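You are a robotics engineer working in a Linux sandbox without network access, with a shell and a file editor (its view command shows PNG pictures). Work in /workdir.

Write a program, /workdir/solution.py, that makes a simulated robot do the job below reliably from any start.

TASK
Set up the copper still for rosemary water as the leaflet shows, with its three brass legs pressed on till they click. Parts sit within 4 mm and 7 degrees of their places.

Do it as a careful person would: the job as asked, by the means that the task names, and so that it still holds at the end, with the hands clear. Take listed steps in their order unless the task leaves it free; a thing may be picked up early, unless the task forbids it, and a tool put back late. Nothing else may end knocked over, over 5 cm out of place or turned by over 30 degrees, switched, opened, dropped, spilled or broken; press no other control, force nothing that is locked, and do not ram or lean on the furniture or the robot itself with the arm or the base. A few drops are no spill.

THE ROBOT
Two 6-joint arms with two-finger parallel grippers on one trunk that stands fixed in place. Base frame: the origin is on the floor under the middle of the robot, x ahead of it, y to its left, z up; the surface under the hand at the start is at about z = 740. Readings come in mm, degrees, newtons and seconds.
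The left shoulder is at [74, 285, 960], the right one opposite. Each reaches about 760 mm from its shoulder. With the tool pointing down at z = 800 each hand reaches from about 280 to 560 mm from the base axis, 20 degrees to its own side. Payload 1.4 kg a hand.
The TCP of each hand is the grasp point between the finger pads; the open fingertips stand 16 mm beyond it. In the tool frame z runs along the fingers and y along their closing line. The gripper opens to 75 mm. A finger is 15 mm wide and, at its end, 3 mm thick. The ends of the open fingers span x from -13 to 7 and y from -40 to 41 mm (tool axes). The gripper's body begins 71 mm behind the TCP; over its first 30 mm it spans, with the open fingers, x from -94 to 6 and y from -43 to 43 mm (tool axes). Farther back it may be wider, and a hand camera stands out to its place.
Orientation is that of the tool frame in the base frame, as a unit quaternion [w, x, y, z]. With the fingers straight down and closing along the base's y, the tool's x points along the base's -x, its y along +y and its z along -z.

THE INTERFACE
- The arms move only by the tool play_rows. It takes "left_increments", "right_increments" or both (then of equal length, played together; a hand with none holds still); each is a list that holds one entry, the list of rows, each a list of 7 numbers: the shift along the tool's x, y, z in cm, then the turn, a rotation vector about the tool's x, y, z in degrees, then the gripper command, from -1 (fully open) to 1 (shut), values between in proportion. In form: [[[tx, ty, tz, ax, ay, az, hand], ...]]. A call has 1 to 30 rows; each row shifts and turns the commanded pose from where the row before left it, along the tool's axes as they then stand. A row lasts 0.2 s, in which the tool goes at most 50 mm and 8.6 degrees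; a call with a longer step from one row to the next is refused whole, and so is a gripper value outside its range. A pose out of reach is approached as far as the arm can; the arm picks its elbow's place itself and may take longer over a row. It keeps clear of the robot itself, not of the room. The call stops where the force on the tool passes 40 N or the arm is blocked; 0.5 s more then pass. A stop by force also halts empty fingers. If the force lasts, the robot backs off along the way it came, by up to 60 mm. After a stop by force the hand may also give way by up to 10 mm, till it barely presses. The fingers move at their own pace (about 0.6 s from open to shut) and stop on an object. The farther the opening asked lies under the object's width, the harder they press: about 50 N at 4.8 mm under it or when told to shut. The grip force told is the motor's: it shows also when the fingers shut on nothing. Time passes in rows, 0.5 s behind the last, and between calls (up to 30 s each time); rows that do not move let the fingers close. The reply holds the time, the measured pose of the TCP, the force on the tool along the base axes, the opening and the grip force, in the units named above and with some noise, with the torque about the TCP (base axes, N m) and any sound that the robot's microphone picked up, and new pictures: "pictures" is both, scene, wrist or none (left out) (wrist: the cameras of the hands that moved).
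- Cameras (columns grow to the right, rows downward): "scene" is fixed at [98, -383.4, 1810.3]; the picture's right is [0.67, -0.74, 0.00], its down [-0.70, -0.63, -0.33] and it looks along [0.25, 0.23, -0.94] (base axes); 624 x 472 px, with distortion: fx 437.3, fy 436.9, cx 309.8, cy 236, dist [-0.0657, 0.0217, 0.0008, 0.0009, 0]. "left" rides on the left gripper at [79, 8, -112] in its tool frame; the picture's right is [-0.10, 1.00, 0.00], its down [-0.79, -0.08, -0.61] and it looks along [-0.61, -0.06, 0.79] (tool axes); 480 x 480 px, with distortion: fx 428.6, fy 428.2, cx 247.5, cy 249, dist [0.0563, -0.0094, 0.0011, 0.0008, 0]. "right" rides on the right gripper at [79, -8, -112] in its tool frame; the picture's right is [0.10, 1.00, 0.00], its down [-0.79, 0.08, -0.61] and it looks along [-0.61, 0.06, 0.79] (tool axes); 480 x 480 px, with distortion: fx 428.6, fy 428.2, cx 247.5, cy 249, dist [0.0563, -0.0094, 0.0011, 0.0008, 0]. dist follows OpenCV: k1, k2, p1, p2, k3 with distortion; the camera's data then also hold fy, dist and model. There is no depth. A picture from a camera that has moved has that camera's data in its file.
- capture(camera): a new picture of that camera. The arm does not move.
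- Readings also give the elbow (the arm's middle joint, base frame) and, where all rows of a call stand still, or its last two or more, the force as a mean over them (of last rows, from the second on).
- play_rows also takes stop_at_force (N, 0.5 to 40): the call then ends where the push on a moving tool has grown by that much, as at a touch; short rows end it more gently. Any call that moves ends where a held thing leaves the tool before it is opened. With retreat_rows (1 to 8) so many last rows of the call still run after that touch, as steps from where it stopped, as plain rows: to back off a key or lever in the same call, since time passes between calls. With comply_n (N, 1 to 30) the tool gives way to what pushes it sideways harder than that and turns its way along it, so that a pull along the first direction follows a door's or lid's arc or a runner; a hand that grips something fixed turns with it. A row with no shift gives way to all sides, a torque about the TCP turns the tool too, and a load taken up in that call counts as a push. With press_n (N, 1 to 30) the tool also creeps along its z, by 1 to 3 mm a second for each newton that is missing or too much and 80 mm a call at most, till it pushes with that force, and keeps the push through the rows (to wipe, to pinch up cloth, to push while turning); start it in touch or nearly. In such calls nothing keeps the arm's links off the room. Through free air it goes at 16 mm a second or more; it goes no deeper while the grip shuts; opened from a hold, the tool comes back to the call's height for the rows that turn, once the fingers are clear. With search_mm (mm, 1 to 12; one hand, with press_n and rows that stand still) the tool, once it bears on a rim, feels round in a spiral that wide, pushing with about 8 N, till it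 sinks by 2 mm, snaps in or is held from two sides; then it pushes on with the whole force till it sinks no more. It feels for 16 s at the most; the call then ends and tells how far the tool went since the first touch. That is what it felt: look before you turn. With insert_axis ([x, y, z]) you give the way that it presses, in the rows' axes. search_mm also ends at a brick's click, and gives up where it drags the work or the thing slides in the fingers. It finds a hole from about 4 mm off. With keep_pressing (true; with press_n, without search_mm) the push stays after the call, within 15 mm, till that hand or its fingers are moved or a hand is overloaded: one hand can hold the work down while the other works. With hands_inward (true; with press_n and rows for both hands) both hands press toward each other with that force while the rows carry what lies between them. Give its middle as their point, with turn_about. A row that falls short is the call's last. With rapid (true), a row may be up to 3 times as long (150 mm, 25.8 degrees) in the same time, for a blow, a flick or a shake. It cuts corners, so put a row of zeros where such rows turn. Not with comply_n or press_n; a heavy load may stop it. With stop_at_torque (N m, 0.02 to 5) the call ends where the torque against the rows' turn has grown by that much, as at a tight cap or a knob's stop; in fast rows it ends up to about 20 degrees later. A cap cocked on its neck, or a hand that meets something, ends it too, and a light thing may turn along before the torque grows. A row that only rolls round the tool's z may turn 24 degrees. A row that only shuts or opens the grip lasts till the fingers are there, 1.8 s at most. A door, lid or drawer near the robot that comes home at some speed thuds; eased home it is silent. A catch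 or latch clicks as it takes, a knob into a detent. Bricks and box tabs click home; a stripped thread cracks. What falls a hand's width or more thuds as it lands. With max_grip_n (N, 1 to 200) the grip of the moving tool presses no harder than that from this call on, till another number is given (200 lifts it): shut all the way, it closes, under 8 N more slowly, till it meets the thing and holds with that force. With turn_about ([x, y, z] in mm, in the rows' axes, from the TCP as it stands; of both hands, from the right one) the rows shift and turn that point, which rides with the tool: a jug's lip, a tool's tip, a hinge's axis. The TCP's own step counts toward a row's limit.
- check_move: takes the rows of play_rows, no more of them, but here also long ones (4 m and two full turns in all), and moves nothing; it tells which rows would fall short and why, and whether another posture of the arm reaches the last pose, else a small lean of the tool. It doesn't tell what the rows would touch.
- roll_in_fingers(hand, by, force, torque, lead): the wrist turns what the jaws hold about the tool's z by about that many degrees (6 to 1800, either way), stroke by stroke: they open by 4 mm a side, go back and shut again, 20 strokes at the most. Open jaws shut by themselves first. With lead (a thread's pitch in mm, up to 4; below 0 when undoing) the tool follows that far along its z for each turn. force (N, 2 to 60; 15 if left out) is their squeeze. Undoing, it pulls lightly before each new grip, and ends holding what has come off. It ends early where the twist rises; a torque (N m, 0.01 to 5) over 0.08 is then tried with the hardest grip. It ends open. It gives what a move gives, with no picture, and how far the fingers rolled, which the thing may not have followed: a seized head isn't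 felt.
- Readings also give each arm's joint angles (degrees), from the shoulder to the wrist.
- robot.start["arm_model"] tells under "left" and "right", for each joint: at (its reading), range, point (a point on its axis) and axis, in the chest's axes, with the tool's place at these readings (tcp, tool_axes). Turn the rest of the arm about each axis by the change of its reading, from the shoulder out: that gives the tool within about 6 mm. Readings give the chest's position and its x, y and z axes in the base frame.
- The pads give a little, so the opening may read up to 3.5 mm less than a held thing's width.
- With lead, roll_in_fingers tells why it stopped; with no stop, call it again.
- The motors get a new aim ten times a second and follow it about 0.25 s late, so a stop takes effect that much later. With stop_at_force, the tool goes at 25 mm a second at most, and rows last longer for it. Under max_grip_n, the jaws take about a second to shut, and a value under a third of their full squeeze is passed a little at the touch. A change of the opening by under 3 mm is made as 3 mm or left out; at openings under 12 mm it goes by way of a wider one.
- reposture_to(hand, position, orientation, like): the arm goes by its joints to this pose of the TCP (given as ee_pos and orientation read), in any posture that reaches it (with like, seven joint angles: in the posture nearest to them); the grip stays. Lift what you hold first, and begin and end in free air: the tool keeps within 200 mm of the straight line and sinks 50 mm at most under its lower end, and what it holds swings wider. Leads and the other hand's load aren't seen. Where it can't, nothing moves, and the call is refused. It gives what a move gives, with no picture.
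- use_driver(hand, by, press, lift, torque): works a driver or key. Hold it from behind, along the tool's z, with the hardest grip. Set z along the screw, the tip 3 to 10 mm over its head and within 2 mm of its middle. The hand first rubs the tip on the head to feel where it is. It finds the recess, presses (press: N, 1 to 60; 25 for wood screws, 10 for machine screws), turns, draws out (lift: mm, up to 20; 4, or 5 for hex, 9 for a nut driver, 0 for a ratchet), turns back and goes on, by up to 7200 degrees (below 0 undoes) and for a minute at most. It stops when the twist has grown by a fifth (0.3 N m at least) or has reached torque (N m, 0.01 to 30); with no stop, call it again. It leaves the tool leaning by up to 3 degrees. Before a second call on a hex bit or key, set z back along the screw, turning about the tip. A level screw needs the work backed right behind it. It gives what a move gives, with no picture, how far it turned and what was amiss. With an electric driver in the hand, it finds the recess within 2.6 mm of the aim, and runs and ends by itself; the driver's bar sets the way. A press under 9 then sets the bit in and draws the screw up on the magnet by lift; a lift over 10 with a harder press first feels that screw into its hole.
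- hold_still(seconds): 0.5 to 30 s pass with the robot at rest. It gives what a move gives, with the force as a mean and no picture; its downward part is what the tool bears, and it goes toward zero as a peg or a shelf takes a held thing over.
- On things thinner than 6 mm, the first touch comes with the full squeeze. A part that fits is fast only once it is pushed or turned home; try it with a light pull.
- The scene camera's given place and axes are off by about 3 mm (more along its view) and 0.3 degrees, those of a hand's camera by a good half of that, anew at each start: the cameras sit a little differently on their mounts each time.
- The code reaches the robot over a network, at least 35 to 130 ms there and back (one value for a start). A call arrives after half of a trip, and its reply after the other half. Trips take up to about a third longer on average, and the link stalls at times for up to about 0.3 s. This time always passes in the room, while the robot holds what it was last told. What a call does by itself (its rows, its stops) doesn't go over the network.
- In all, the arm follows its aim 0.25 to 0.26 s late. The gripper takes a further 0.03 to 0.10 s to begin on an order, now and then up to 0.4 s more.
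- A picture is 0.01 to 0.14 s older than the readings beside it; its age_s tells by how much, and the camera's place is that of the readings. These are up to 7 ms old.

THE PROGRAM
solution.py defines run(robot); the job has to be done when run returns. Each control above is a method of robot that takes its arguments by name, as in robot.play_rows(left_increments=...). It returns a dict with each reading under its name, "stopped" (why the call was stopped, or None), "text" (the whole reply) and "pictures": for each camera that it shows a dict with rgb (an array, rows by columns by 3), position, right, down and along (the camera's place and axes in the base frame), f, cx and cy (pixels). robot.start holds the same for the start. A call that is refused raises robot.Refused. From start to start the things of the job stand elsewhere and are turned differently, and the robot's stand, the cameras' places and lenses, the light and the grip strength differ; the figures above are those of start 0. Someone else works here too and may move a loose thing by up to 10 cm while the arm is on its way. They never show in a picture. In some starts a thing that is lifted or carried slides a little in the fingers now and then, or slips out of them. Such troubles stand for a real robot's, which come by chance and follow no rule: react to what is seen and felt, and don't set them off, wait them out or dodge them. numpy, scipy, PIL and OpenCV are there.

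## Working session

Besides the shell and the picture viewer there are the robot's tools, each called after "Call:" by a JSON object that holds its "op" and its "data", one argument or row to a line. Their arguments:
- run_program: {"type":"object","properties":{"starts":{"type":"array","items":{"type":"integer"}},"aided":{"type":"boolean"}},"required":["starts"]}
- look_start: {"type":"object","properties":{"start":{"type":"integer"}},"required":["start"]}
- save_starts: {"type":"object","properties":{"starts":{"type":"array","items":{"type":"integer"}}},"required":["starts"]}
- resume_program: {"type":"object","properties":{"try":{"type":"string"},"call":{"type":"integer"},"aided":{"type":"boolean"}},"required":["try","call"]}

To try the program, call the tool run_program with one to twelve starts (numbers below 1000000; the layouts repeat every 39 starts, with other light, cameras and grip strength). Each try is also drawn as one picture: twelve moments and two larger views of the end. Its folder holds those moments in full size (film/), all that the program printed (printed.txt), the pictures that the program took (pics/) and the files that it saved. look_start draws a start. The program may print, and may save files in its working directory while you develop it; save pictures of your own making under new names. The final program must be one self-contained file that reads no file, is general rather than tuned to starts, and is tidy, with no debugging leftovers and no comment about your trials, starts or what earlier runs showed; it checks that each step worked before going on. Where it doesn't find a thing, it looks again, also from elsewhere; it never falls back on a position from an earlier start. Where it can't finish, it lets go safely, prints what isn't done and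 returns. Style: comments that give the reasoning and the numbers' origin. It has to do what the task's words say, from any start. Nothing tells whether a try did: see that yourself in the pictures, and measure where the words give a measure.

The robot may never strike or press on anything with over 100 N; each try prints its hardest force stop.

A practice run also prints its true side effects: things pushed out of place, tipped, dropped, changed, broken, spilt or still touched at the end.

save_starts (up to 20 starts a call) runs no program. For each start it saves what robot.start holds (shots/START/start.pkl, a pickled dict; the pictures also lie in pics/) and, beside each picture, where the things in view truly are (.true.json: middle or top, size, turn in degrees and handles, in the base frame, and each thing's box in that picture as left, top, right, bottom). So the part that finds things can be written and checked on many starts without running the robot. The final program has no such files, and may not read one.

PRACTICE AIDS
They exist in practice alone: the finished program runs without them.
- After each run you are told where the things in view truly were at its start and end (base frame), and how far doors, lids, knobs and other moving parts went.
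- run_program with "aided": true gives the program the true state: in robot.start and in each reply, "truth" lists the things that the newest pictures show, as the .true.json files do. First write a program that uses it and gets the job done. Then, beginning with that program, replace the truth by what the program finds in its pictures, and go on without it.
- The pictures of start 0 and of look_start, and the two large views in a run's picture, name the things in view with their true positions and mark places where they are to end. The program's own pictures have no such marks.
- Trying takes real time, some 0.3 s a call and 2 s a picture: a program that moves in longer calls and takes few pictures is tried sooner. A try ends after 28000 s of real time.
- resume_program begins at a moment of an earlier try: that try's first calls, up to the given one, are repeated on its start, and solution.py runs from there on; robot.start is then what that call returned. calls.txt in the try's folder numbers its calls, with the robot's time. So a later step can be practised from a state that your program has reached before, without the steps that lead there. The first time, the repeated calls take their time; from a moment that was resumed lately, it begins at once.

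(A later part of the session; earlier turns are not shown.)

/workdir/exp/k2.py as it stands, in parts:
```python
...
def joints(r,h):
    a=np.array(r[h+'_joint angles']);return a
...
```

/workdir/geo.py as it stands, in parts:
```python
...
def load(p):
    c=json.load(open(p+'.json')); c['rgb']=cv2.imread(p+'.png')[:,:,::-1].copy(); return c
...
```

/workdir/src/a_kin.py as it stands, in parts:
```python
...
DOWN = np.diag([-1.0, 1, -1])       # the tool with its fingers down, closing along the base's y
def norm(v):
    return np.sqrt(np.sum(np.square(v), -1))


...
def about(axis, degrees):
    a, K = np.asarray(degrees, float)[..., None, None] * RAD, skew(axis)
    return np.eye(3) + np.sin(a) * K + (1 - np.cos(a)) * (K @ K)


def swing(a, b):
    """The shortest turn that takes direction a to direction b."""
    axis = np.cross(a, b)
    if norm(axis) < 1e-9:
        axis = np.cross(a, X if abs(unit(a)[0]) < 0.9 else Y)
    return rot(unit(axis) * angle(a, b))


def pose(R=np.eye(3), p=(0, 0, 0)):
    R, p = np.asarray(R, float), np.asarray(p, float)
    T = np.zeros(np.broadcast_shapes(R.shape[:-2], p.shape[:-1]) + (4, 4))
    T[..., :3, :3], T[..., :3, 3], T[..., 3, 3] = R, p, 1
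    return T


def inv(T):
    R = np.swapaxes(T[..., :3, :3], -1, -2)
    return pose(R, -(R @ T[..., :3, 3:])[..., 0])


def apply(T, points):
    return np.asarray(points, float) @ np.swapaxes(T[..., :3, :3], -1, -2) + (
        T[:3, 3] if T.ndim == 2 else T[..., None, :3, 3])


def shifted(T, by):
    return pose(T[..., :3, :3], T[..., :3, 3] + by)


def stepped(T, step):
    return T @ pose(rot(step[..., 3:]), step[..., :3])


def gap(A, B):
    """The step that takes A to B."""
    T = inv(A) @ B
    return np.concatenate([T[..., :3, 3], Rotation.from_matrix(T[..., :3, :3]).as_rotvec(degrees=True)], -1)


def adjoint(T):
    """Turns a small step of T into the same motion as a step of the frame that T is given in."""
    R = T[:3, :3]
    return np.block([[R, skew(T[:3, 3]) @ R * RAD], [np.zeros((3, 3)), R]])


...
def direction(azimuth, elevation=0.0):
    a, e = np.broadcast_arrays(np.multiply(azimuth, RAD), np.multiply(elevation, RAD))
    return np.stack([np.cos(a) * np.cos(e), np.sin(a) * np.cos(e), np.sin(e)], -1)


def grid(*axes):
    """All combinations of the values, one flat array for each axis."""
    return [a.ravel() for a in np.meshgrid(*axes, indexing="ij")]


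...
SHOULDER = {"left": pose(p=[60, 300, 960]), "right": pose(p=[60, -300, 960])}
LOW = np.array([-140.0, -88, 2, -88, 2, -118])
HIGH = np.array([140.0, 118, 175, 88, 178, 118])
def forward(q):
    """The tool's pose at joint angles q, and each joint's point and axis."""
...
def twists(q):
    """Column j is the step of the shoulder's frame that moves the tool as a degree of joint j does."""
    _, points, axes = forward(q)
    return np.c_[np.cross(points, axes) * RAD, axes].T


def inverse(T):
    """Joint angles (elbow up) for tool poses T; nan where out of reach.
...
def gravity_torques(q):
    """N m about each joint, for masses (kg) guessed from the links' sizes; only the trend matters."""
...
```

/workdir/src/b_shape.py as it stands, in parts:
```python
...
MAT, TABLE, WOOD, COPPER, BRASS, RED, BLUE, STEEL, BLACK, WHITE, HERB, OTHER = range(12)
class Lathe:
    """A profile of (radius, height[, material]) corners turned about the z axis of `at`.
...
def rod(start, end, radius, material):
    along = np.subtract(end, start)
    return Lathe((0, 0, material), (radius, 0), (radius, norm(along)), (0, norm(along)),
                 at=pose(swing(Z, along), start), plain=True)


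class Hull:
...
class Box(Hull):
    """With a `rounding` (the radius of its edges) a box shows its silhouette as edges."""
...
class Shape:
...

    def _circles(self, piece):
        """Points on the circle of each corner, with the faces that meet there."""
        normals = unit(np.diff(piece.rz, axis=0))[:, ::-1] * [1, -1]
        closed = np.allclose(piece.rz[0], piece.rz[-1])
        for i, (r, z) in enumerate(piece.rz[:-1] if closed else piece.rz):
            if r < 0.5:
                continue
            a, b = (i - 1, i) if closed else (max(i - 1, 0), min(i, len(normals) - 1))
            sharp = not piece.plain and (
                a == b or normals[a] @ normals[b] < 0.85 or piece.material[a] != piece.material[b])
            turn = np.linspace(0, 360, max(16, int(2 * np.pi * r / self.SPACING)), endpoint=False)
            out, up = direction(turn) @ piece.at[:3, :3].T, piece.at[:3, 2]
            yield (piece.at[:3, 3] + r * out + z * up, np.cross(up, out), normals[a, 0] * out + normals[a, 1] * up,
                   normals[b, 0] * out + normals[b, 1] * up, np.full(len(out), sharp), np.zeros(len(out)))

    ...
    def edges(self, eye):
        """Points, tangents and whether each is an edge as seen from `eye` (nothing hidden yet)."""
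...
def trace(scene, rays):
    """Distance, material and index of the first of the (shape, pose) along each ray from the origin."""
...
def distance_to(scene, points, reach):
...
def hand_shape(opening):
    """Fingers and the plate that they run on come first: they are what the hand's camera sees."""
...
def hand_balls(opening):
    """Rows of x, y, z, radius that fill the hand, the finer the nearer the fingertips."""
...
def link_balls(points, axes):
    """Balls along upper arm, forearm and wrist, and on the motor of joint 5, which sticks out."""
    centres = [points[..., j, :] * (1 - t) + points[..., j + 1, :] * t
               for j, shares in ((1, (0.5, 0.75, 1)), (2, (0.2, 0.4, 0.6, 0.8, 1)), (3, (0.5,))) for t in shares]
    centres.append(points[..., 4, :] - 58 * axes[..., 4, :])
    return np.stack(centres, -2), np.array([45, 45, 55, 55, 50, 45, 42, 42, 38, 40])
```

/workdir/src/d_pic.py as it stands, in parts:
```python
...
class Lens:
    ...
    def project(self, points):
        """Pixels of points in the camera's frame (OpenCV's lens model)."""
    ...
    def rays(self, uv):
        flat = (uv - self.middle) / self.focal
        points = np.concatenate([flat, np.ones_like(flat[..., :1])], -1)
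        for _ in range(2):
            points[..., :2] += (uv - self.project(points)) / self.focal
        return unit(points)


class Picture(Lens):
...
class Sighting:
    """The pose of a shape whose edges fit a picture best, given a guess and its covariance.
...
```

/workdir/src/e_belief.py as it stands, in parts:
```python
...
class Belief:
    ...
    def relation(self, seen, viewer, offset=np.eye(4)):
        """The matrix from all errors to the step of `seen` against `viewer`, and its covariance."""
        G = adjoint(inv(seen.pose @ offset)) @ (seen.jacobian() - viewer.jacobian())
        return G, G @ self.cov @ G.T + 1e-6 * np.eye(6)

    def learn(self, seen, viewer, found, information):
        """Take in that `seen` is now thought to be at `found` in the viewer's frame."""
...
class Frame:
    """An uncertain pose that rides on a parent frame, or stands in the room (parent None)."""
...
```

```bash
cd /workdir && cat > src/f_arm.py <<'E'


# ----------------------------------------------------------------------------------------------
# One arm: where it truly is, and how to get it somewhere in spite of its soft, sticky joints.
# ----------------------------------------------------------------------------------------------
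class Trouble(Exception):
    """Something did not go as planned; the step looks again and tries anew."""


class Arm(Frame):
    """The frame is the tool's true pose. "Joints" are true angles, "motors" are as they are read."""
    # A joint's true angle is its reading plus five terms; their usual sizes and spreads:
    ERRORS = np.array([[0, 0, 0, 0, 0, 0],                      # a fixed offset
                       [0, 0.05, 0.1, 0.4, 0.7, 0.5],           # sag for each N m of weight
                       [0.17, 0.03, 0, 0.02, 0.06, 0.04],       # play, trailing the last motion
                       [0, 0, 0, 0, 0, 0],                      # play, leaning with the weight
                       [0, 0, 0, 0, 0, 0]])                     # the rest, which drifts as it moves
    SPREADS = np.array([[2, 2, 2, 2, 2, 2], [0.001, 0.06, 0.1, 0.4, 0.6, 0.6], [0.07, 0.04, 0.04, 0.05, 0.07, 0.07],
                        [0.001, 0.001, 0.001, 0.1, 0.1, 0.1], [0.05, 0.04, 0.04, 0.08, 0.08, 0.08]])
    DRAG = np.array([0.25, 0.8, 0.6, 0.55, 0.55, 0.45])         # degrees that a sliding joint trails its aim
    OPEN = 75

    def __init__(self, robot, belief, side):
        self.robot, self.side, self.held, self.opening = robot, side, None, self.OPEN
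        super().__init__(belief, Frame(belief, None, SHOULDER[side], [8, 8, 5, 1.5, 1.5, 1.5]), None,
                         self.SPREADS.ravel())
        self.errors, self.play, self.motors = self.ERRORS.copy(), np.zeros(6), None
        self.lag, self.lag_cov = np.c_[np.zeros(6), self.DRAG], np.tile(np.diag([0.2, 0.2]) ** 2, (6, 1, 1))
        self.read(robot.start)
        data = robot.start["pictures"].get(side) or robot.capture(camera=side)["pictures"][side]
        axes = Rotation.from_matrix(np.array([data["right"], data["down"], data["along"]]).T).as_matrix()
        mount = inv(SHOULDER[side] @ forward(self.motors)[0]) @ pose(axes, data["position"])
        self.camera, self.lens = Frame(belief, self, mount, [1.5, 1.5, 1.5, 0.2, 0.2, 0.2]), Lens(data)
        self.relax()

    def terms(self, q, play):
        torque, ones = gravity_torques(q), np.ones_like(q)
        return np.stack([ones, torque, -play * ones, np.tanh(torque / 0.05), ones], -2)

    def absorb(self, step):
        self.errors += step.reshape(5, 6)
        self.joints = self.motors + np.sum(self.now * self.errors, 0)
        self.local = forward(self.joints)[0]

    def jacobian(self):
        J = self.parent.jacobian()
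        J[:, self.slots] += np.tile(adjoint(self.parent.pose) @ twists(self.joints), 5) * self.now.ravel()
        return J

    def read(self, reply):
        """Joint angles and tool pose are both rounded; together they give the motors more finely."""
        self.reply, get = reply, lambda name: np.array(reply[f"{self.side}_{name}"], float)
        q = np.delete(get("joint angles"), 2)
        q = q * [-1, 1, 1, 1, -1, -1] + [0, 0, 0, 0, 180, 0] if self.side == "left" else q
        T = inv(SHOULDER[self.side]) @ pose(Rotation.from_quat(np.roll(get("orientation"), -1)).as_matrix(),
                                            get("ee_pos"))
        J = adjoint(inv(T)) @ twists(q)
        q = q + np.linalg.solve(J.T @ J + 2 * np.eye(6), J.T @ gap(forward(q)[0], T))
        moved = q - (q if self.motors is None else self.motors)
        self.motors, self.width, self.force = q, float(get("gripper_width")), get("force")
        self.play = np.clip(self.play + moved / np.maximum(self.errors[2], 0.05), -1, 1)
        self.now = self.terms(q, self.play)
        kept, drift = np.exp(-norm(moved) / 25), self.slots[24:]
        self.belief.cov[drift] *= kept
        self.belief.cov[:, drift] *= kept
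        self.belief.cov[drift, drift] += (1 - kept ** 2) * self.SPREADS[4] ** 2
        self.absorb(np.r_[np.zeros(24), (kept - 1) * self.errors[4]])

    def solve(self, T):
        return inverse(inv(self.parent.pose) @ T)

    def tool_at(self, q):
        return self.parent.pose @ forward(q)[0]

    def slack(self, q):
        """Degrees left to the nearest joint's end."""
        q = q - (self.joints - self.motors)
        return np.nan_to_num(np.minimum(q - LOW, HIGH - q).min(-1), nan=-99)

    def relax(self):
        """Aim at where the arm is. Rows are steps from the aim, which is unknown at first and after a stop."""
        self.aim = forward(self.motors)[0]
        T = SHOULDER[self.side] @ self.aim
        try:
            self.read(self.robot.reposture_to(
                hand=self.side, position=T[:3, 3].tolist(), like=list(self.reply[f"{self.side}_joint angles"]),
                orientation=np.roll(Rotation.from_matrix(T[:3, :3]).as_quat(), 1).tolist()))
        except self.robot.Refused:
            pass

    def send(self, aims, **options):
        """Play a row for each aim of the motors (more, where a step would be too long). Gives what was said."""
        steps, said = [], ""
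        for T in forward(np.clip(aims, LOW + 0.3, HIGH - 0.3))[0]:
            whole = gap(self.aim, T)
            parts = int(max(norm(whole[:3]) / 48, norm(whole[3:]) / 8.3)) + 1
            between = stepped(self.aim, whole * np.linspace(0, 1, parts + 1)[:, None])
            steps.extend(gap(between[:-1], between[1:]))
            self.aim = T
        rows = np.c_[np.array(steps) * [0.1, 0.1, 0.1, 1, 1, 1], np.full(len(steps), 1 - 2 * self.opening / self.OPEN)]
        for first in range(0, len(rows), 30):
            self.read(self.robot.play_rows(**{f"{self.side}_increments": [rows[first:first + 30].tolist()]}, **options))
            said += self.reply["text"]
            if self.reply["stopped"]:
                why = self.reply["stopped"]
                self.relax()
                raise Trouble(f"the {self.side} arm stopped: {why}")
        return said

    def follow(self, path, free=True, **options):
        """Lead the joints along a path, a row for each entry.

        Each aim lies ahead of its joint by the lag that friction needs; a joint that is to stay gets
        an aim in the middle of its dead band. Moves through free air teach the lag."""
        steps = np.diff(path, axis=0, prepend=self.joints[None])
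        moving, start = abs(steps).sum(0) > 0.06, self.motors
        sense = np.sign(steps + 1e-3 * steps.sum(0)) * moving
        aims = path - np.sum(self.terms(path, sense) * self.errors, -2)
        aims = np.where(moving, aims, start) + self.lag[:, 0] + sense * self.lag[:, 1]
        said = self.send(aims, **options)
        h, slid = np.c_[np.ones(6), sense[-1]], (sense[-1] * (self.motors - start) > 0.25) & free
        self.lag_cov += np.diag([0.15, 0.08]) ** 2 * min(1, 0.03 + norm(self.motors - start) / 30)
        k = (self.lag_cov @ h[..., None])[..., 0]
        gain = k / (np.sum(k * h, 1) + 0.13 ** 2)[:, None] * slid[:, None]
        self.lag += gain * np.clip(aims[-1] - self.motors - np.sum(h * self.lag, 1), -0.7, 0.7)[:, None]
        self.lag_cov -= gain[:, :, None] * k[:, None, :]
        return said

    def swing_to(self, q, speed):
        """Straight in joint space at up to `speed` mm a row, easing in and out."""
        T = forward(np.linspace(self.joints, q, 9))[0]
        steps = norm(gap(T[:-1], T[1:]).reshape(8, 2, 3)).max(0) * 8
        t = np.linspace(0, 1, 3 + int(1.4 * max(steps[0] / speed, steps[1] / 7.5)))[1:, None]
        self.follow(self.joints + (q - self.joints) * (0.2 * t + 0.8 * t * t * (3 - 2 * t)))

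    def line(self, T, speed):
        whole = gap(self.pose, T)
        shares = np.linspace(0, 1, 3 + int(max(norm(whole[:3]) / speed, norm(whole[3:]) / 4)))[1:, None]
        path = self.solve(stepped(self.pose, whole * shares))
        if self.slack(path).min() < 0:
            raise Trouble(f"the {self.side} arm does not reach")
        return path

    def glide(self, T, speed=6, free=True):
        """Take the tool straight to T."""
        return self.follow(self.line(T, speed), free)

    def grip(self, opening, force=200):
        self.opening = opening
        self.send(inverse(self.aim)[None].repeat(2, 0), max_grip_n=force)

    def picture(self):
        reply = self.robot.capture(camera=self.side)
        self.read(reply)
        return Picture(reply["pictures"][self.side], self.camera.local, round(self.width))

    def body(self):
        """The arm as (shape, pose) pairs, for the other one to keep clear of and not to look through."""
        points = apply(self.parent.pose, forward(self.joints)[1])
        return [(hand_shape(round(self.width)), self.pose)] + [
            (LINKS[j - 1], pose(swing(Z, points[j + 1] - points[j]), points[j])) for j in (1, 2, 3)]


LINKS = [Shape(rod(-r * Z, (length + r) * Z, r, OTHER)) for length, r in ((264, 48), (252, 50), (74, 42))]
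E
cat > src/c_parts.py <<'E'


# ----------------------------------------------------------------------------------------------
# The kit. Each part's frame has its origin under its middle and z up as it sits in the still.
# Overall sizes are the kit's; the profiles were fitted to close pictures of the parts.
# ----------------------------------------------------------------------------------------------
class Kind:
    """grips: (height of the point between the pads, its distance from the axis, width there).
    folds: in how many turns about z it looks alike (0: round)."""

    def __init__(self, name, shape, grips=(), folds=0, squeeze=30):
        self.name, self.shape, self.grips, self.folds, self.squeeze = name, shape, grips, folds, squeeze


def on(x, y=0.0, z=0.0):
    return pose(p=(x, y, z))


TABLE_TOP, BOARD_TOP = 740, 748
BIG_RING, SMALL_RING = on(-68, 0, 20), on(66, 0, 20)
PINS = [pose(p=46 * direction(a)) for a in (0, 120, 240)]

PLINTH = Kind("plinth", Shape(
    Box((-135, -64.8, 0), (135, 64.8, 19.8), WOOD, 2.8),
    Lathe((45.5, 0, WOOD), (45.5, 7, STEEL), (42.4, 7), (41.1, 4, WOOD), (41.1, 0), at=BIG_RING),
    Lathe((21.5, 0, WOOD), (21.5, 7, STEEL), (18.9, 7), (17.9, 4.8, WOOD), (17.9, 0), at=SMALL_RING),
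    *[Lathe((3.5, 0, WOOD), (3.5, 10.4, STEEL), (2.9, 12), (0, 12), at=SMALL_RING @ pin) for pin in PINS]), folds=1)
BOARD = Kind("board", Shape(Box((-160, -400, 0), (160, 400, 8), MAT, 1.5),
                            Lathe((9, 8, MAT), (9, 20), (0, 20), at=on(-105, 67))), folds=1)
BOILER = Kind("boiler", Shape(Lathe(
    (0, 0, COPPER), (40, 0), (40, 8), (46, 14), (48, 24), (46, 34), (38, 46), (25, 56), (25, 70), (22.5, 70), (22.5, 56),
    (44, 24), (0, 3))), [(62, 0, 50)])
BOTTLE = Kind("bottle", Shape(Lathe((0, 0, BLUE), (17, 0), (17, 35), (8.5, 42), (8.5, 54), (5.5, 54), (5.5, 42), (0, 42))),
              [(24, 0, 34), (48, 0, 17)])
SEAL = Kind("seal", Shape(Lathe((25.6, 0, RED), (29, 0), (29, 11), (22.2, 11), (22.2, 8), (25.6, 8), (25.6, 0))),
            [(8, 0, 58)], squeeze=8)
CONE = Kind("drip cone", Shape(Lathe((0, 0, WHITE), (4, 0), (4, 10), (15, 25), (15, 33), (13, 33), (2, 12), (0, 12))),
            [(28, 0, 30)], squeeze=15)
COLUMN = Kind("column", Shape(Lathe((15, 0, BRASS), (21.5, 0), (21.5, 10, COPPER), (24.5, 10), (24.5, 62), (22, 62), (22, 12),
                                    (15, 12), (15, 0))), [(48, 0, 49)])
BASKET = Kind("herb basket", Shape(Lathe((0, 0, WHITE), (20.5, 0), (20.5, 28), (18.5, 28), (18.5, 22, HERB), (3, 22, STEEL),
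                                         (3, 50, BLACK), (6, 50), (6, 64), (0, 64))), [(58, 0, 12)])
DOME = Kind("dome", Shape(Lathe((0, 0, BRASS), (21.5, 0), (21.5, 10, COPPER), (27, 14), (29, 24), (26, 35), (16, 45), (8, 48, BRASS),
                                (8, 62), (5, 62), (5, 52), (0, 52))), [(56, 0, 16), (24, 0, 58)])
LEG = Kind("leg", Shape(Lathe((0, 0, BRASS), (7, 0), (7, 93), (3.5, 93), (3.5, 99), (2.5, 101), (0, 101))), [(78, 0, 14)], squeeze=50)
CRADLE = Kind("cradle", Shape(
    Lathe((8, 0, BLACK), (38, 0), (38, 6), (34, 6), (34, 17), (30, 17), (30, 6), (8, 6), (8, 0)),
    *[Lathe((4, 0, BLACK), (9, 0), (9, 7), (4, 7), (4, 0), at=pin) for pin in PINS]), [(14, 0, 68), (13, 32, 4)], folds=3)
COOLER = Kind("cooler", Shape(Lathe((6, 0, COPPER), (28.5, 0), (28.5, 56), (30, 58), (28.5, 60), (26.5, 60), (26.5, 3), (6, 3), (6, 0))),
              [(48, 0, 59)])
COIL = Kind("coil", Shape(Lathe((0, 0, COPPER), (4, 0), (4, 12, BRASS), (11, 12), (11, 16, COPPER), (21, 20), (21, 66), (4, 72), (4, 79, BRASS),
                                (8, 79), (8, 93), (5, 93), (5, 83), (0, 83))), [(87, 0, 16)])
PIPE = Kind("pipe", Shape(
    rod((-55, 0, 48), (55, 0, 48), 5.5, COPPER), Lathe((7, 52, BRASS), (7, 68), (3, 68), (3, 58), (0, 58)),
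    *[piece for x in (-67, 67) for piece in (
        rod((x, 0, 16), (x, 0, 38), 5.5, COPPER), rod((x, 0, 36), (x * 55 / 67, 0, 48), 5.5, COPPER),
        Lathe((0, 0, BRASS), (4.5, 0), (4.5, 10), (7.5, 10), (7.5, 16), (0, 16), at=on(x)))]), [(62, 0, 14)], folds=2)
THERMOMETER = Kind("thermometer", Shape(Lathe((0, 0, STEEL), (2.5, 0), (2.5, 14), (4, 14), (4, 20), (15, 20), (15, 30, WHITE), (0, 30))),
                   [(25, 0, 30)], squeeze=15)

# What stands round the board, from the middle of its underside: table, wall, shelves, a cloth, and
# the wedge that the leaning leaflet stays within however it is turned.
TABLE_SHAPE = Shape(Box((-215, -665, -30), (640, 550, 0), TABLE), rod((385, -550, 0), (385, -550, 75), 125, OTHER))
AROUND = Shape(Box((-900, -900, 0), (900, -660, 900)), Box((150, 590, 0), (900, 900, 250)),
               Hull([(x, y, z) for x, z in ((182, 0), (335, 270), (600, 0), (600, 270)) for y in (-290, 240)], OTHER),
               rod((600, 0, 0), (600, 0, 1), 1, OTHER))
# The robot's own platform and mast, in the base frame.
STAND = Shape(Box((-120, -452, 790), (168, 452, 870)), rod((0, 0, 870), (0, 0, 1500), 45, OTHER),
              *[rod((60, y, 870), (60, y, 1000), 50, OTHER) for y in (-300, 300)])
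E
cat > src/g_cell.py <<'E'


# ----------------------------------------------------------------------------------------------
# The cell: both arms and all things; looking at them and moving among them.
# ----------------------------------------------------------------------------------------------
class Thing(Frame):
    def __init__(self, belief, kind, T, spread):
        super().__init__(belief, None, T, spread)
        self.kind, self.shape, self.seat = kind, kind.shape, None

    @property
    def middle(self):
        return apply(self.pose, self.shape.centre)


class Cell:
    MARGIN = 25         # mm kept free on the way: the arm strays by up to 10 mm, things are known to 5

    def __init__(self, robot):
        self.belief, self.things, self.board = Belief(), [], None
        self.arms = [Arm(robot, self.belief, side) for side in ("left", "right")]
        self.random = np.random.default_rng(0)

    def other(self, arm):
        return self.arms[arm is self.arms[0]]

    def add(self, kind, T, spread):
        self.things.append(Thing(self.belief, kind, T, spread))
        return self.things[-1]

    def scene(self, arm=None, without=()):
        """(shape, pose) of all that is there, but for one arm and some things."""
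        scene = [(t.shape, t.pose) for t in self.things if t not in without] + [(STAND, np.eye(4))]
        if self.board:
            scene.append((TABLE_SHAPE, self.board.pose))
        return scene + [piece for a in self.arms if a is not arm for piece in a.body()]

    def obstacles(self, arm, without=()):
        return self.scene(arm, (arm.held, *without)) + ([(AROUND, self.board.pose)] if self.board else [])

    # ---- seeing ----
    def sight(self, arm, picture, thing):
        to_camera = inv(arm.camera.pose)
        others = [(shape, to_camera @ T) for shape, T in self.scene(arm, (thing,)) if shape is not STAND]
        return Sighting(picture, thing.shape, to_camera @ thing.pose, self.belief.relation(thing, arm.camera)[1], others)

    def accept(self, arm, thing, sighting):
        """Hundreds of edges would claim hundredths of a mm; the models and the light allow only this."""
        G, S = self.belief.relation(thing, arm.camera)
        sight = -sighting.pose[:3, 3] @ sighting.pose[:3, :3] - thing.shape.centre
        floor = block_diag(0.1 ** 2 * np.eye(3) + 0.002 ** 2 * np.outer(sight, sight),
                           (8 / thing.shape.radius) ** 2 * np.eye(3))
        A, H, prior = adjoint(pose(p=thing.shape.centre)), sighting.information, np.linalg.inv(S)
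        damping = np.linalg.inv(np.eye(6) + H @ A @ floor @ A.T)
        step = np.linalg.solve(damping @ H + prior, damping @ (H + prior) @ sighting.step)
        self.belief.learn(thing, arm.camera, stepped(sighting.guess, step), damping @ H)
        return step @ prior @ step

    # ---- keeping clear ----
    def balls(self, arm, q, opening, load=False):
        T, points, axes = forward(q)
        hand = hand_balls(round(opening))
        if load and arm.held:
            skin = apply(arm.held.local, arm.held.shape.skin)
            hand = np.r_[hand, np.c_[skin, np.full(len(skin), 2)]]
        links, radii = link_balls(points, axes)
        centres = np.concatenate([apply(T, hand[:, :3]), links], -2)
        return apply(arm.parent.pose, centres), np.r_[hand[:, 3], radii]

    def clearance(self, arm, q, scene, opening=None, load=False, reach=MARGIN):
        """The least gap (up to `reach`) between the arm and the scene, for each row of joint angles."""
        centres, radii = self.balls(arm, q, arm.width if opening is None else opening, load)
        gaps = np.full(len(q), float(reach))
        for group in (radii <= 12, (radii > 12) & (radii < 35), radii >= 35):
            free = distance_to(scene, centres[:, group], reach + radii[group].max()) - radii[group]
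            gaps = np.minimum(gaps, free.min(1))
        # The hand's plate and camera against the arm's own links, which it comes near to by design.
        hand, links = (radii > 12) & (radii < 30), slice(-10, -2)
        own = norm(centres[:, hand, None] - centres[:, None, links]) - radii[hand, None] - radii[links]
        return np.minimum(gaps, 3 * own.min((1, 2)))

    def route(self, arm, goal):
        """Joint angles to pass on a clear way to `goal`, the shortest through a random road map."""
        scene, ends = self.obstacles(arm), np.array([arm.joints, goal])
        marks = np.array([[0, 0, 0], [80, 0, -110], [-44, 0, -240]])        # fingers, camera, wrist
        tight = self.clearance(arm, ends, scene, load=True) - 1.5
        end_marks = apply(arm.tool_at(ends), marks)

        def clear(q):
            # Close to either end the way may be as tight as that end is.
            away = norm(apply(arm.tool_at(q), marks)[:, None] - end_marks).max(-1)
            needed = np.minimum((tight + 0.2 * away).min(1), self.MARGIN - 1)
            return self.clearance(arm, q, scene, load=True) >= needed

        def length(a, b):
            return norm((a - b) * [7, 7, 5, 4, 3, 2])       # about mm for each degree

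        for count in (0, 60, 250):
            share = self.random.choice([0, 0, 0.25, 0.5, 0.75, 1, 1], (count, 1))
            size = self.random.uniform(0.15, 1.3, (count, 1))
            change = size * self.random.normal([0, -28, 5, 0, 0, 0], [12, 14, 22, 16, 8, 10], (count, 6))
            change[:, 3] -= change[:, 1] + change[:, 2]         # the tool keeps about its pitch
            nodes = np.clip(ends[0] + share * (goal - ends[0]) + change, LOW + 8, HIGH - 8)
            nodes = np.r_[ends, nodes[clear(nodes)]] if count else ends
            costs, checked = length(nodes[:, None], nodes) + 60, set()
            for _ in range(1 + count):
                before, way = dijkstra(costs, indices=0, return_predecessors=True)[1], [1]
                while way[0] > 0:
                    way.insert(0, before[way[0]])
                if way[0] < 0:
                    break
                for a, b in set(zip(way, way[1:])) - checked:
                    if not clear(np.linspace(nodes[a], nodes[b], 4 + int(length(nodes[a], nodes[b]) / 14))[1:-1]).all():
                        costs[a, b] = costs[b, a] = 0
                        break
                    checked.add((a, b))
                else:
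                    return nodes[way[1:]]
        raise Trouble(f"no clear way for the {arm.side} arm")

    def travel(self, arm, goal):
        for q in self.route(arm, goal):
            arm.swing_to(q, 32 if arm.held else 45)

    def park(self, arm):
        """Folded back over its own side of the platform, out of the other arm's way."""
        goal = np.array([15.0 if arm.side == "left" else -15.0, -15, 95, 70, 90, 0])
        if abs(arm.joints - goal).max() > 3:
            self.travel(arm, goal)

    def viewpoint(self, arm, target, distances, elevations, wish=lambda sight: 0, without=(), spins=(0,)):
        """Joint angles from which the camera sees `target` in the half that the fingers leave free.

        `wish` gives a cost for each direction from the target to the camera."""
        azimuth, elevation, distance, spin = grid(np.arange(0, 360, 12), elevations, distances, spins)
        sight = direction(azimuth, elevation)
        ray = arm.camera.local[:3, :3] @ arm.lens.rays(arm.lens.size * [0.5, 0.27])
        level = pose(about(Z, azimuth + 180) @ about(Y, elevation - 90) @ DOWN @ about(Z, spin) @ swing(ray, Z),
                     target + distance[:, None] * sight)
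        q = arm.solve(level @ pose(p=-arm.camera.local[:3, 3]))
        cost = wish(sight) + distance / 100 + norm(q - arm.joints) / 200 + np.maximum(12 - arm.slack(q), 0) / 6
        blocked = trace([(shape, shifted(T, -target)) for shape, T in self.scene(arm, without)], sight)[0] < distance
        order = [i for i in np.argsort(cost + 5 * blocked) if arm.slack(q[i]) > 4]
        scene = self.obstacles(arm)
        for first in range(0, len(order), 40):
            some = order[first:first + 40]
            for i in np.array(some)[self.clearance(arm, q[some], scene, load=True) > self.MARGIN - 5]:
                yield q[i]

    def visit(self, arm, choices):
        """Go to the first of these joint angles that there is a way to."""
        for q in itertools.islice(choices, 4):
            try:
                way = self.route(arm, q)
            except Trouble:
                continue
            for via in way:
                arm.swing_to(via, 32 if arm.held else 45)
            return True
        return False
E
python3 - <<'E'
import re
p='/workdir/src/b_shape.py';s=open(p).read()
s=s.replace('''    def _circles(self, piece):''','''    @functools.cached_property
    def skin(self):
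        """A few points spread evenly over the surface, each the farthest from those before it."""
        points = self.edges(self.centre + [1e4, 0, 0])[0]
        chosen, far = [], norm(points - self.centre)
        for _ in range(48):
            chosen.append(points[far.argmax()])
            far = np.minimum(far, norm(points - chosen[-1]))
        return np.array(chosen)

    def _circles(self, piece):''')
open(p,'w').write(s)
E
cat > exp/dev.py <<'E'
import pickle,sys,json,glob,time,os
for f in sorted(glob.glob('/workdir/src/*.py')): exec(compile(open(f).read(),f,'exec'))
np.set_printoptions(precision=2,suppress=True,linewidth=200)
exec(open('/workdir/exp/devlib.py').read())
E
cat > exp/devlib.py <<'E'
import pickle,time,sys
np.set_printoptions(precision=2,suppress=True,linewidth=200)
def reading(r,h): return pose(Rotation.from_quat(r[h+'_orientation'],scalar_first=True).as_matrix(),r[h+'_ee_pos'])
def draw(pic,sights,scale=2,gain=1.0):
    im=cv2.resize((255*np.clip(pic.rgb*gain*np.where(pic.free,1,0.6)[...,None]/255,0,1)**0.8).astype(np.uint8)[:,:,::-1],None,fx=scale,fy=scale,interpolation=cv2.INTER_CUBIC)
    for F in sights:
        if F is None or not len(F.outline): continue
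        uv=pic.project(apply(F.pose,F.outline.local))
        for u,w in zip(uv,getattr(F,'found',np.zeros(len(uv))) if F.quality else np.zeros(len(uv))):
            cv2.circle(im,tuple(int(v) for v in ((u+0.5)*scale-0.5)*16),int(16*0.7),(0,255,0) if w>0.3 else (255,0,255),-1,cv2.LINE_AA,4)
    return np.ascontiguousarray(im[::-1,::-1])
def montage(ims,cols,path='/workdir/v/o.png'):
    ims=list(ims)
    while len(ims)%cols: ims.append(ims[0]*0)
    cv2.imwrite(path,np.vstack([np.hstack(ims[i:i+cols]) for i in range(0,len(ims),cols)]))
NAMES={'still plinth':'plinth','copper boiler':'boiler','red seal':'seal','copper column':'column','herb basket':'herb basket','copper dome':'dome','blue bottle':'bottle','drip cone':'drip cone','cooler cradle':'cradle','copper cooler':'cooler','copper coil':'coil','arched pipe':'pipe','dial thermometer':'thermometer','brass leg':'leg','still kit board':'board'}
KINDS={k.name:k for k in list(globals().values()) if isinstance(k,Kind)}
class Replay:
    """a robot that gives back logged replies"""
    class Refused(Exception): pass
    def __init__(s,start): s.start=start;s.next=start
    def reposture_to(s,**k): return s.next
    def capture(s,**k): return s.next
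E
cat > exp/e1.py <<'E'
exec(open('/workdir/exp/dev.py').read())
for run in sys.argv[1:]:
    L=pickle.load(open(run+'/log.pkl','rb'));s=run.split('start')[1]
    st=pickle.load(open(f'shots/{s}/start.pkl','rb'));R=Replay(st);C=Cell(R)
    pl=[t for l in L for t in l['r'].get('truth',[]) if t['name']=='still plinth'][0]['centre']
    P=C.add(PLINTH,pose(about(Z,-90),[pl[0],pl[1],748]),[.1,.1,.2,.05,.05,.05])
    C.board=C.add(BOARD,on(pl[0]-35,pl[1],740),[1,1,.2,.05,.05,.05])
    ims=[]
    for l in L:
        for a in C.arms: a.read(l['r'])
        a=C.arms[l['h']=='right']
        if l['h'] not in l['r']['pictures']: continue
        R.next=l['r'];t=time.time();pic=a.picture();t1=time.time();S=C.sight(a,pic,P);t2=time.time()
        if S.quality>0.3: chi=C.accept(a,P,S)
        print(l['h'],l['tag'],'q %.2f n %d chi %.1f'%(S.quality,len(S.outline),chi),S.step,'%.2f %.2f %.2f'%(t1-t,t2-t1,time.time()-t2),a.play[0].round(1))
        ims.append(draw(pic,[S],1))
    for a in C.arms: print(a.errors,gap(SHOULDER[a.side],a.parent.pose),a.camera.local[:3,3])
montage(ims[:12],4)
E
python3 exp/e1.py runs/006_start22 | awk 'NR<=14 || NR%4==0 || NR>94' | cut -c1-150
```

```text
left cal q 0.84 n 482 chi 0.9 [ 4.57 -4.73 -3.34  1.03 -0.11 -2.  ] 0.03 0.16 0.00 -1.0
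left cal q 0.79 n 483 chi 0.6 [ 1.11  1.01  0.18  0.06 -0.07 -0.06] 0.02 0.04 0.00 -1.0
left cal q 0.82 n 452 chi 2.1 [ 0.17 -1.84  0.69 -0.05 -0.4  -0.01] 0.02 0.03 0.00 -1.0
left cal q 0.82 n 513 chi 2.0 [ 0.55  1.06  0.87 -0.03 -0.1  -0.07] 0.01 0.02 0.00 -1.0
left cal q 0.80 n 500 chi 0.8 [-0.35 -0.11 -0.24 -0.14  0.02  0.12] 0.01 0.01 0.00 1.0
left cal q 0.81 n 463 chi 2.2 [ 1.56 -1.28 -0.37 -0.24 -0.12 -0.15] 0.02 0.01 0.00 -1.0
left small q 0.81 n 463 chi 10.7 [ 0.81  0.23  0.12 -0.   -0.1  -0.02] 0.01 0.01 0.00 -1.0
left small q 0.82 n 465 chi 3.0 [-0.98  0.   -0.56 -0.02  0.1  -0.01] 0.02 0.02 0.00 -0.7
left cal q 0.79 n 527 chi 1.0 [-0.16 -0.94 -0.12 -0.15  0.06 -0.05] 0.02 0.01 0.00 1.0
left cal q 0.82 n 462 chi 1.7 [ 0.36  1.2   0.01  0.1  -0.03  0.1 ] 0.02 0.01 0.00 -1.0
left cal q 0.84 n 495 chi 6.8 [ 1.13 -1.89 -0.4  -0.09 -0.06 -0.22] 0.02 0.02 0.00 1.0
left cal q 0.83 n 493 chi 4.9 [-0.76  1.51 -0.05  0.12  0.05  0.1 ] 0.02 0.01 0.00 -1.0
left cal q 0.83 n 512 chi 1.1 [-0.53  0.58  0.11  0.11  0.05 -0.  ] 0.01 0.01 0.00 1.0
left cal q 0.84 n 474 chi 0.6 [ 0.66 -0.03  0.09  0.04 -0.02 -0.05] 0.02 0.02 0.00 -1.0
left small q 0.83 n 477 chi 3.0 [ 0.52  0.3   0.64  0.08 -0.05 -0.02] 0.01 0.01 0.00 0.8
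left cal q 0.82 n 506 chi 0.4 [ 0.18  0.02  0.36  0.02 -0.01 -0.05] 0.02 0.02 0.00 -1.0
left small q 0.83 n 466 chi 1.1 [ 0.35 -0.06  0.11 -0.01 -0.03 -0.01] 0.02 0.01 0.00 1.0
left cal q 0.74 n 512 chi 1.9 [-0.07  0.08  0.65  0.    0.03 -0.03] 0.01 0.01 0.00 -1.0
left small q 0.81 n 517 chi 3.4 [ 0.21 -0.55  0.05 -0.05 -0.01 -0.03] 0.01 0.01 0.00 -1.0
left cal q 0.84 n 469 chi 0.9 [-0.03 -0.47 -0.42 -0.01  0.05 -0.08] 0.01 0.01 0.00 -1.0
left small q 0.81 n 523 chi 5.0 [-0.63  0.05 -0.37 -0.02  0.06  0.03] 0.01 0.01 0.00 1.0
left cal q 0.82 n 497 chi 0.4 [ 0.06 -0.18 -0.12 -0.    0.04 -0.07] 0.01 0.01 0.00 -1.0
left small q 0.79 n 493 chi 0.2 [-0.01 -0.22  0.14 -0.03  0.01 -0.01] 0.01 0.01 0.00 -0.7
right cal q 0.82 n 458 chi 2.0 [ 0.84  0.84  0.35  0.08  0.   -0.16] 0.01 0.01 0.00 1.0
right small q 0.73 n 499 chi 0.3 [-0.11 -0.01  0.08 -0.03  0.02 -0.  ] 0.01 0.02 0.00 1.0
right cal q 0.82 n 516 chi 2.0 [-0.45 -0.87  0.08 -0.03  0.12  0.03] 0.01 0.01 0.00 -1.0
right small q 0.81 n 491 chi 0.6 [ 0.09  0.24  0.05  0.02  0.02 -0.02] 0.02 0.02 0.00 -1.0
right cal q 0.77 n 448 chi 0.7 [ 0.01 -0.13  0.1   0.02 -0.05  0.07] 0.01 0.01 0.00 -1.0
right small q 0.82 n 495 chi 1.4 [ 0.05  0.26  0.16  0.04  0.01 -0.  ] 0.01 0.01 0.00 -1.0
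right cal q 0.80 n 476 chi 2.0 [-0.48 -0.65  0.06 -0.08  0.08 -0.04] 0.01 0.02 0.00 -1.0
right small q 0.76 n 507 chi 0.8 [-0.16 -0.23 -0.06 -0.04 -0.02  0.02] 0.01 0.02 0.00 1.0
right cal q 0.78 n 506 chi 1.1 [-0.07 -0.06 -0.   -0.07  0.05 -0.06] 0.01 0.01 0.00 1.0
right small q 0.84 n 498 chi 1.2 [-0.04 -0.26 -0.08 -0.03  0.    0.  ] 0.02 0.01 0.00 0.4
right cal q 0.83 n 509 chi 1.3 [-0.35  0.67 -0.01  0.1   0.07 -0.02] 0.01 0.01 0.00 -1.0
right small q 0.80 n 463 chi 2.8 [-0.36 -0.47  0.09 -0.04  0.04  0.01] 0.02 0.01 0.00 0.7
right small q 0.81 n 457 chi 0.3 [-0.08 -0.06  0.09 -0.01  0.02 -0.01] 0.01 0.01 0.00 0.6
[[ 0.08  0.92 -0.04  0.66  0.36 -2.21]
 [ 0.    0.03  0.08  0.37  0.39  0.5 ]
 [ 0.14  0.04  0.    0.03  0.05  0.04]
 [ 0.    0.   -0.    0.09  0.07 -0.  ]
 [ 0.   -0.    0.   -0.   -0.   -0.  ]] [ 4.1   3.5   1.1   0.05 -1.14  0.04] [  79.53    6.11 -114.02]
[[-0.36  0.15  0.37  1.37 -1.07  1.24]
 [ 0.    0.05  0.07  0.4   0.64  0.5 ]
 [ 0.13  0.07  0.    0.02  0.05  0.03]
 [ 0.    0.    0.    0.05  0.05 -0.  ]
 [-0.    0.    0.    0.    0.    0.  ]] [ 9.24  0.31  0.13 -0.26 -0.75 -0.21] [  76.21   -6.87 -111.15]
```

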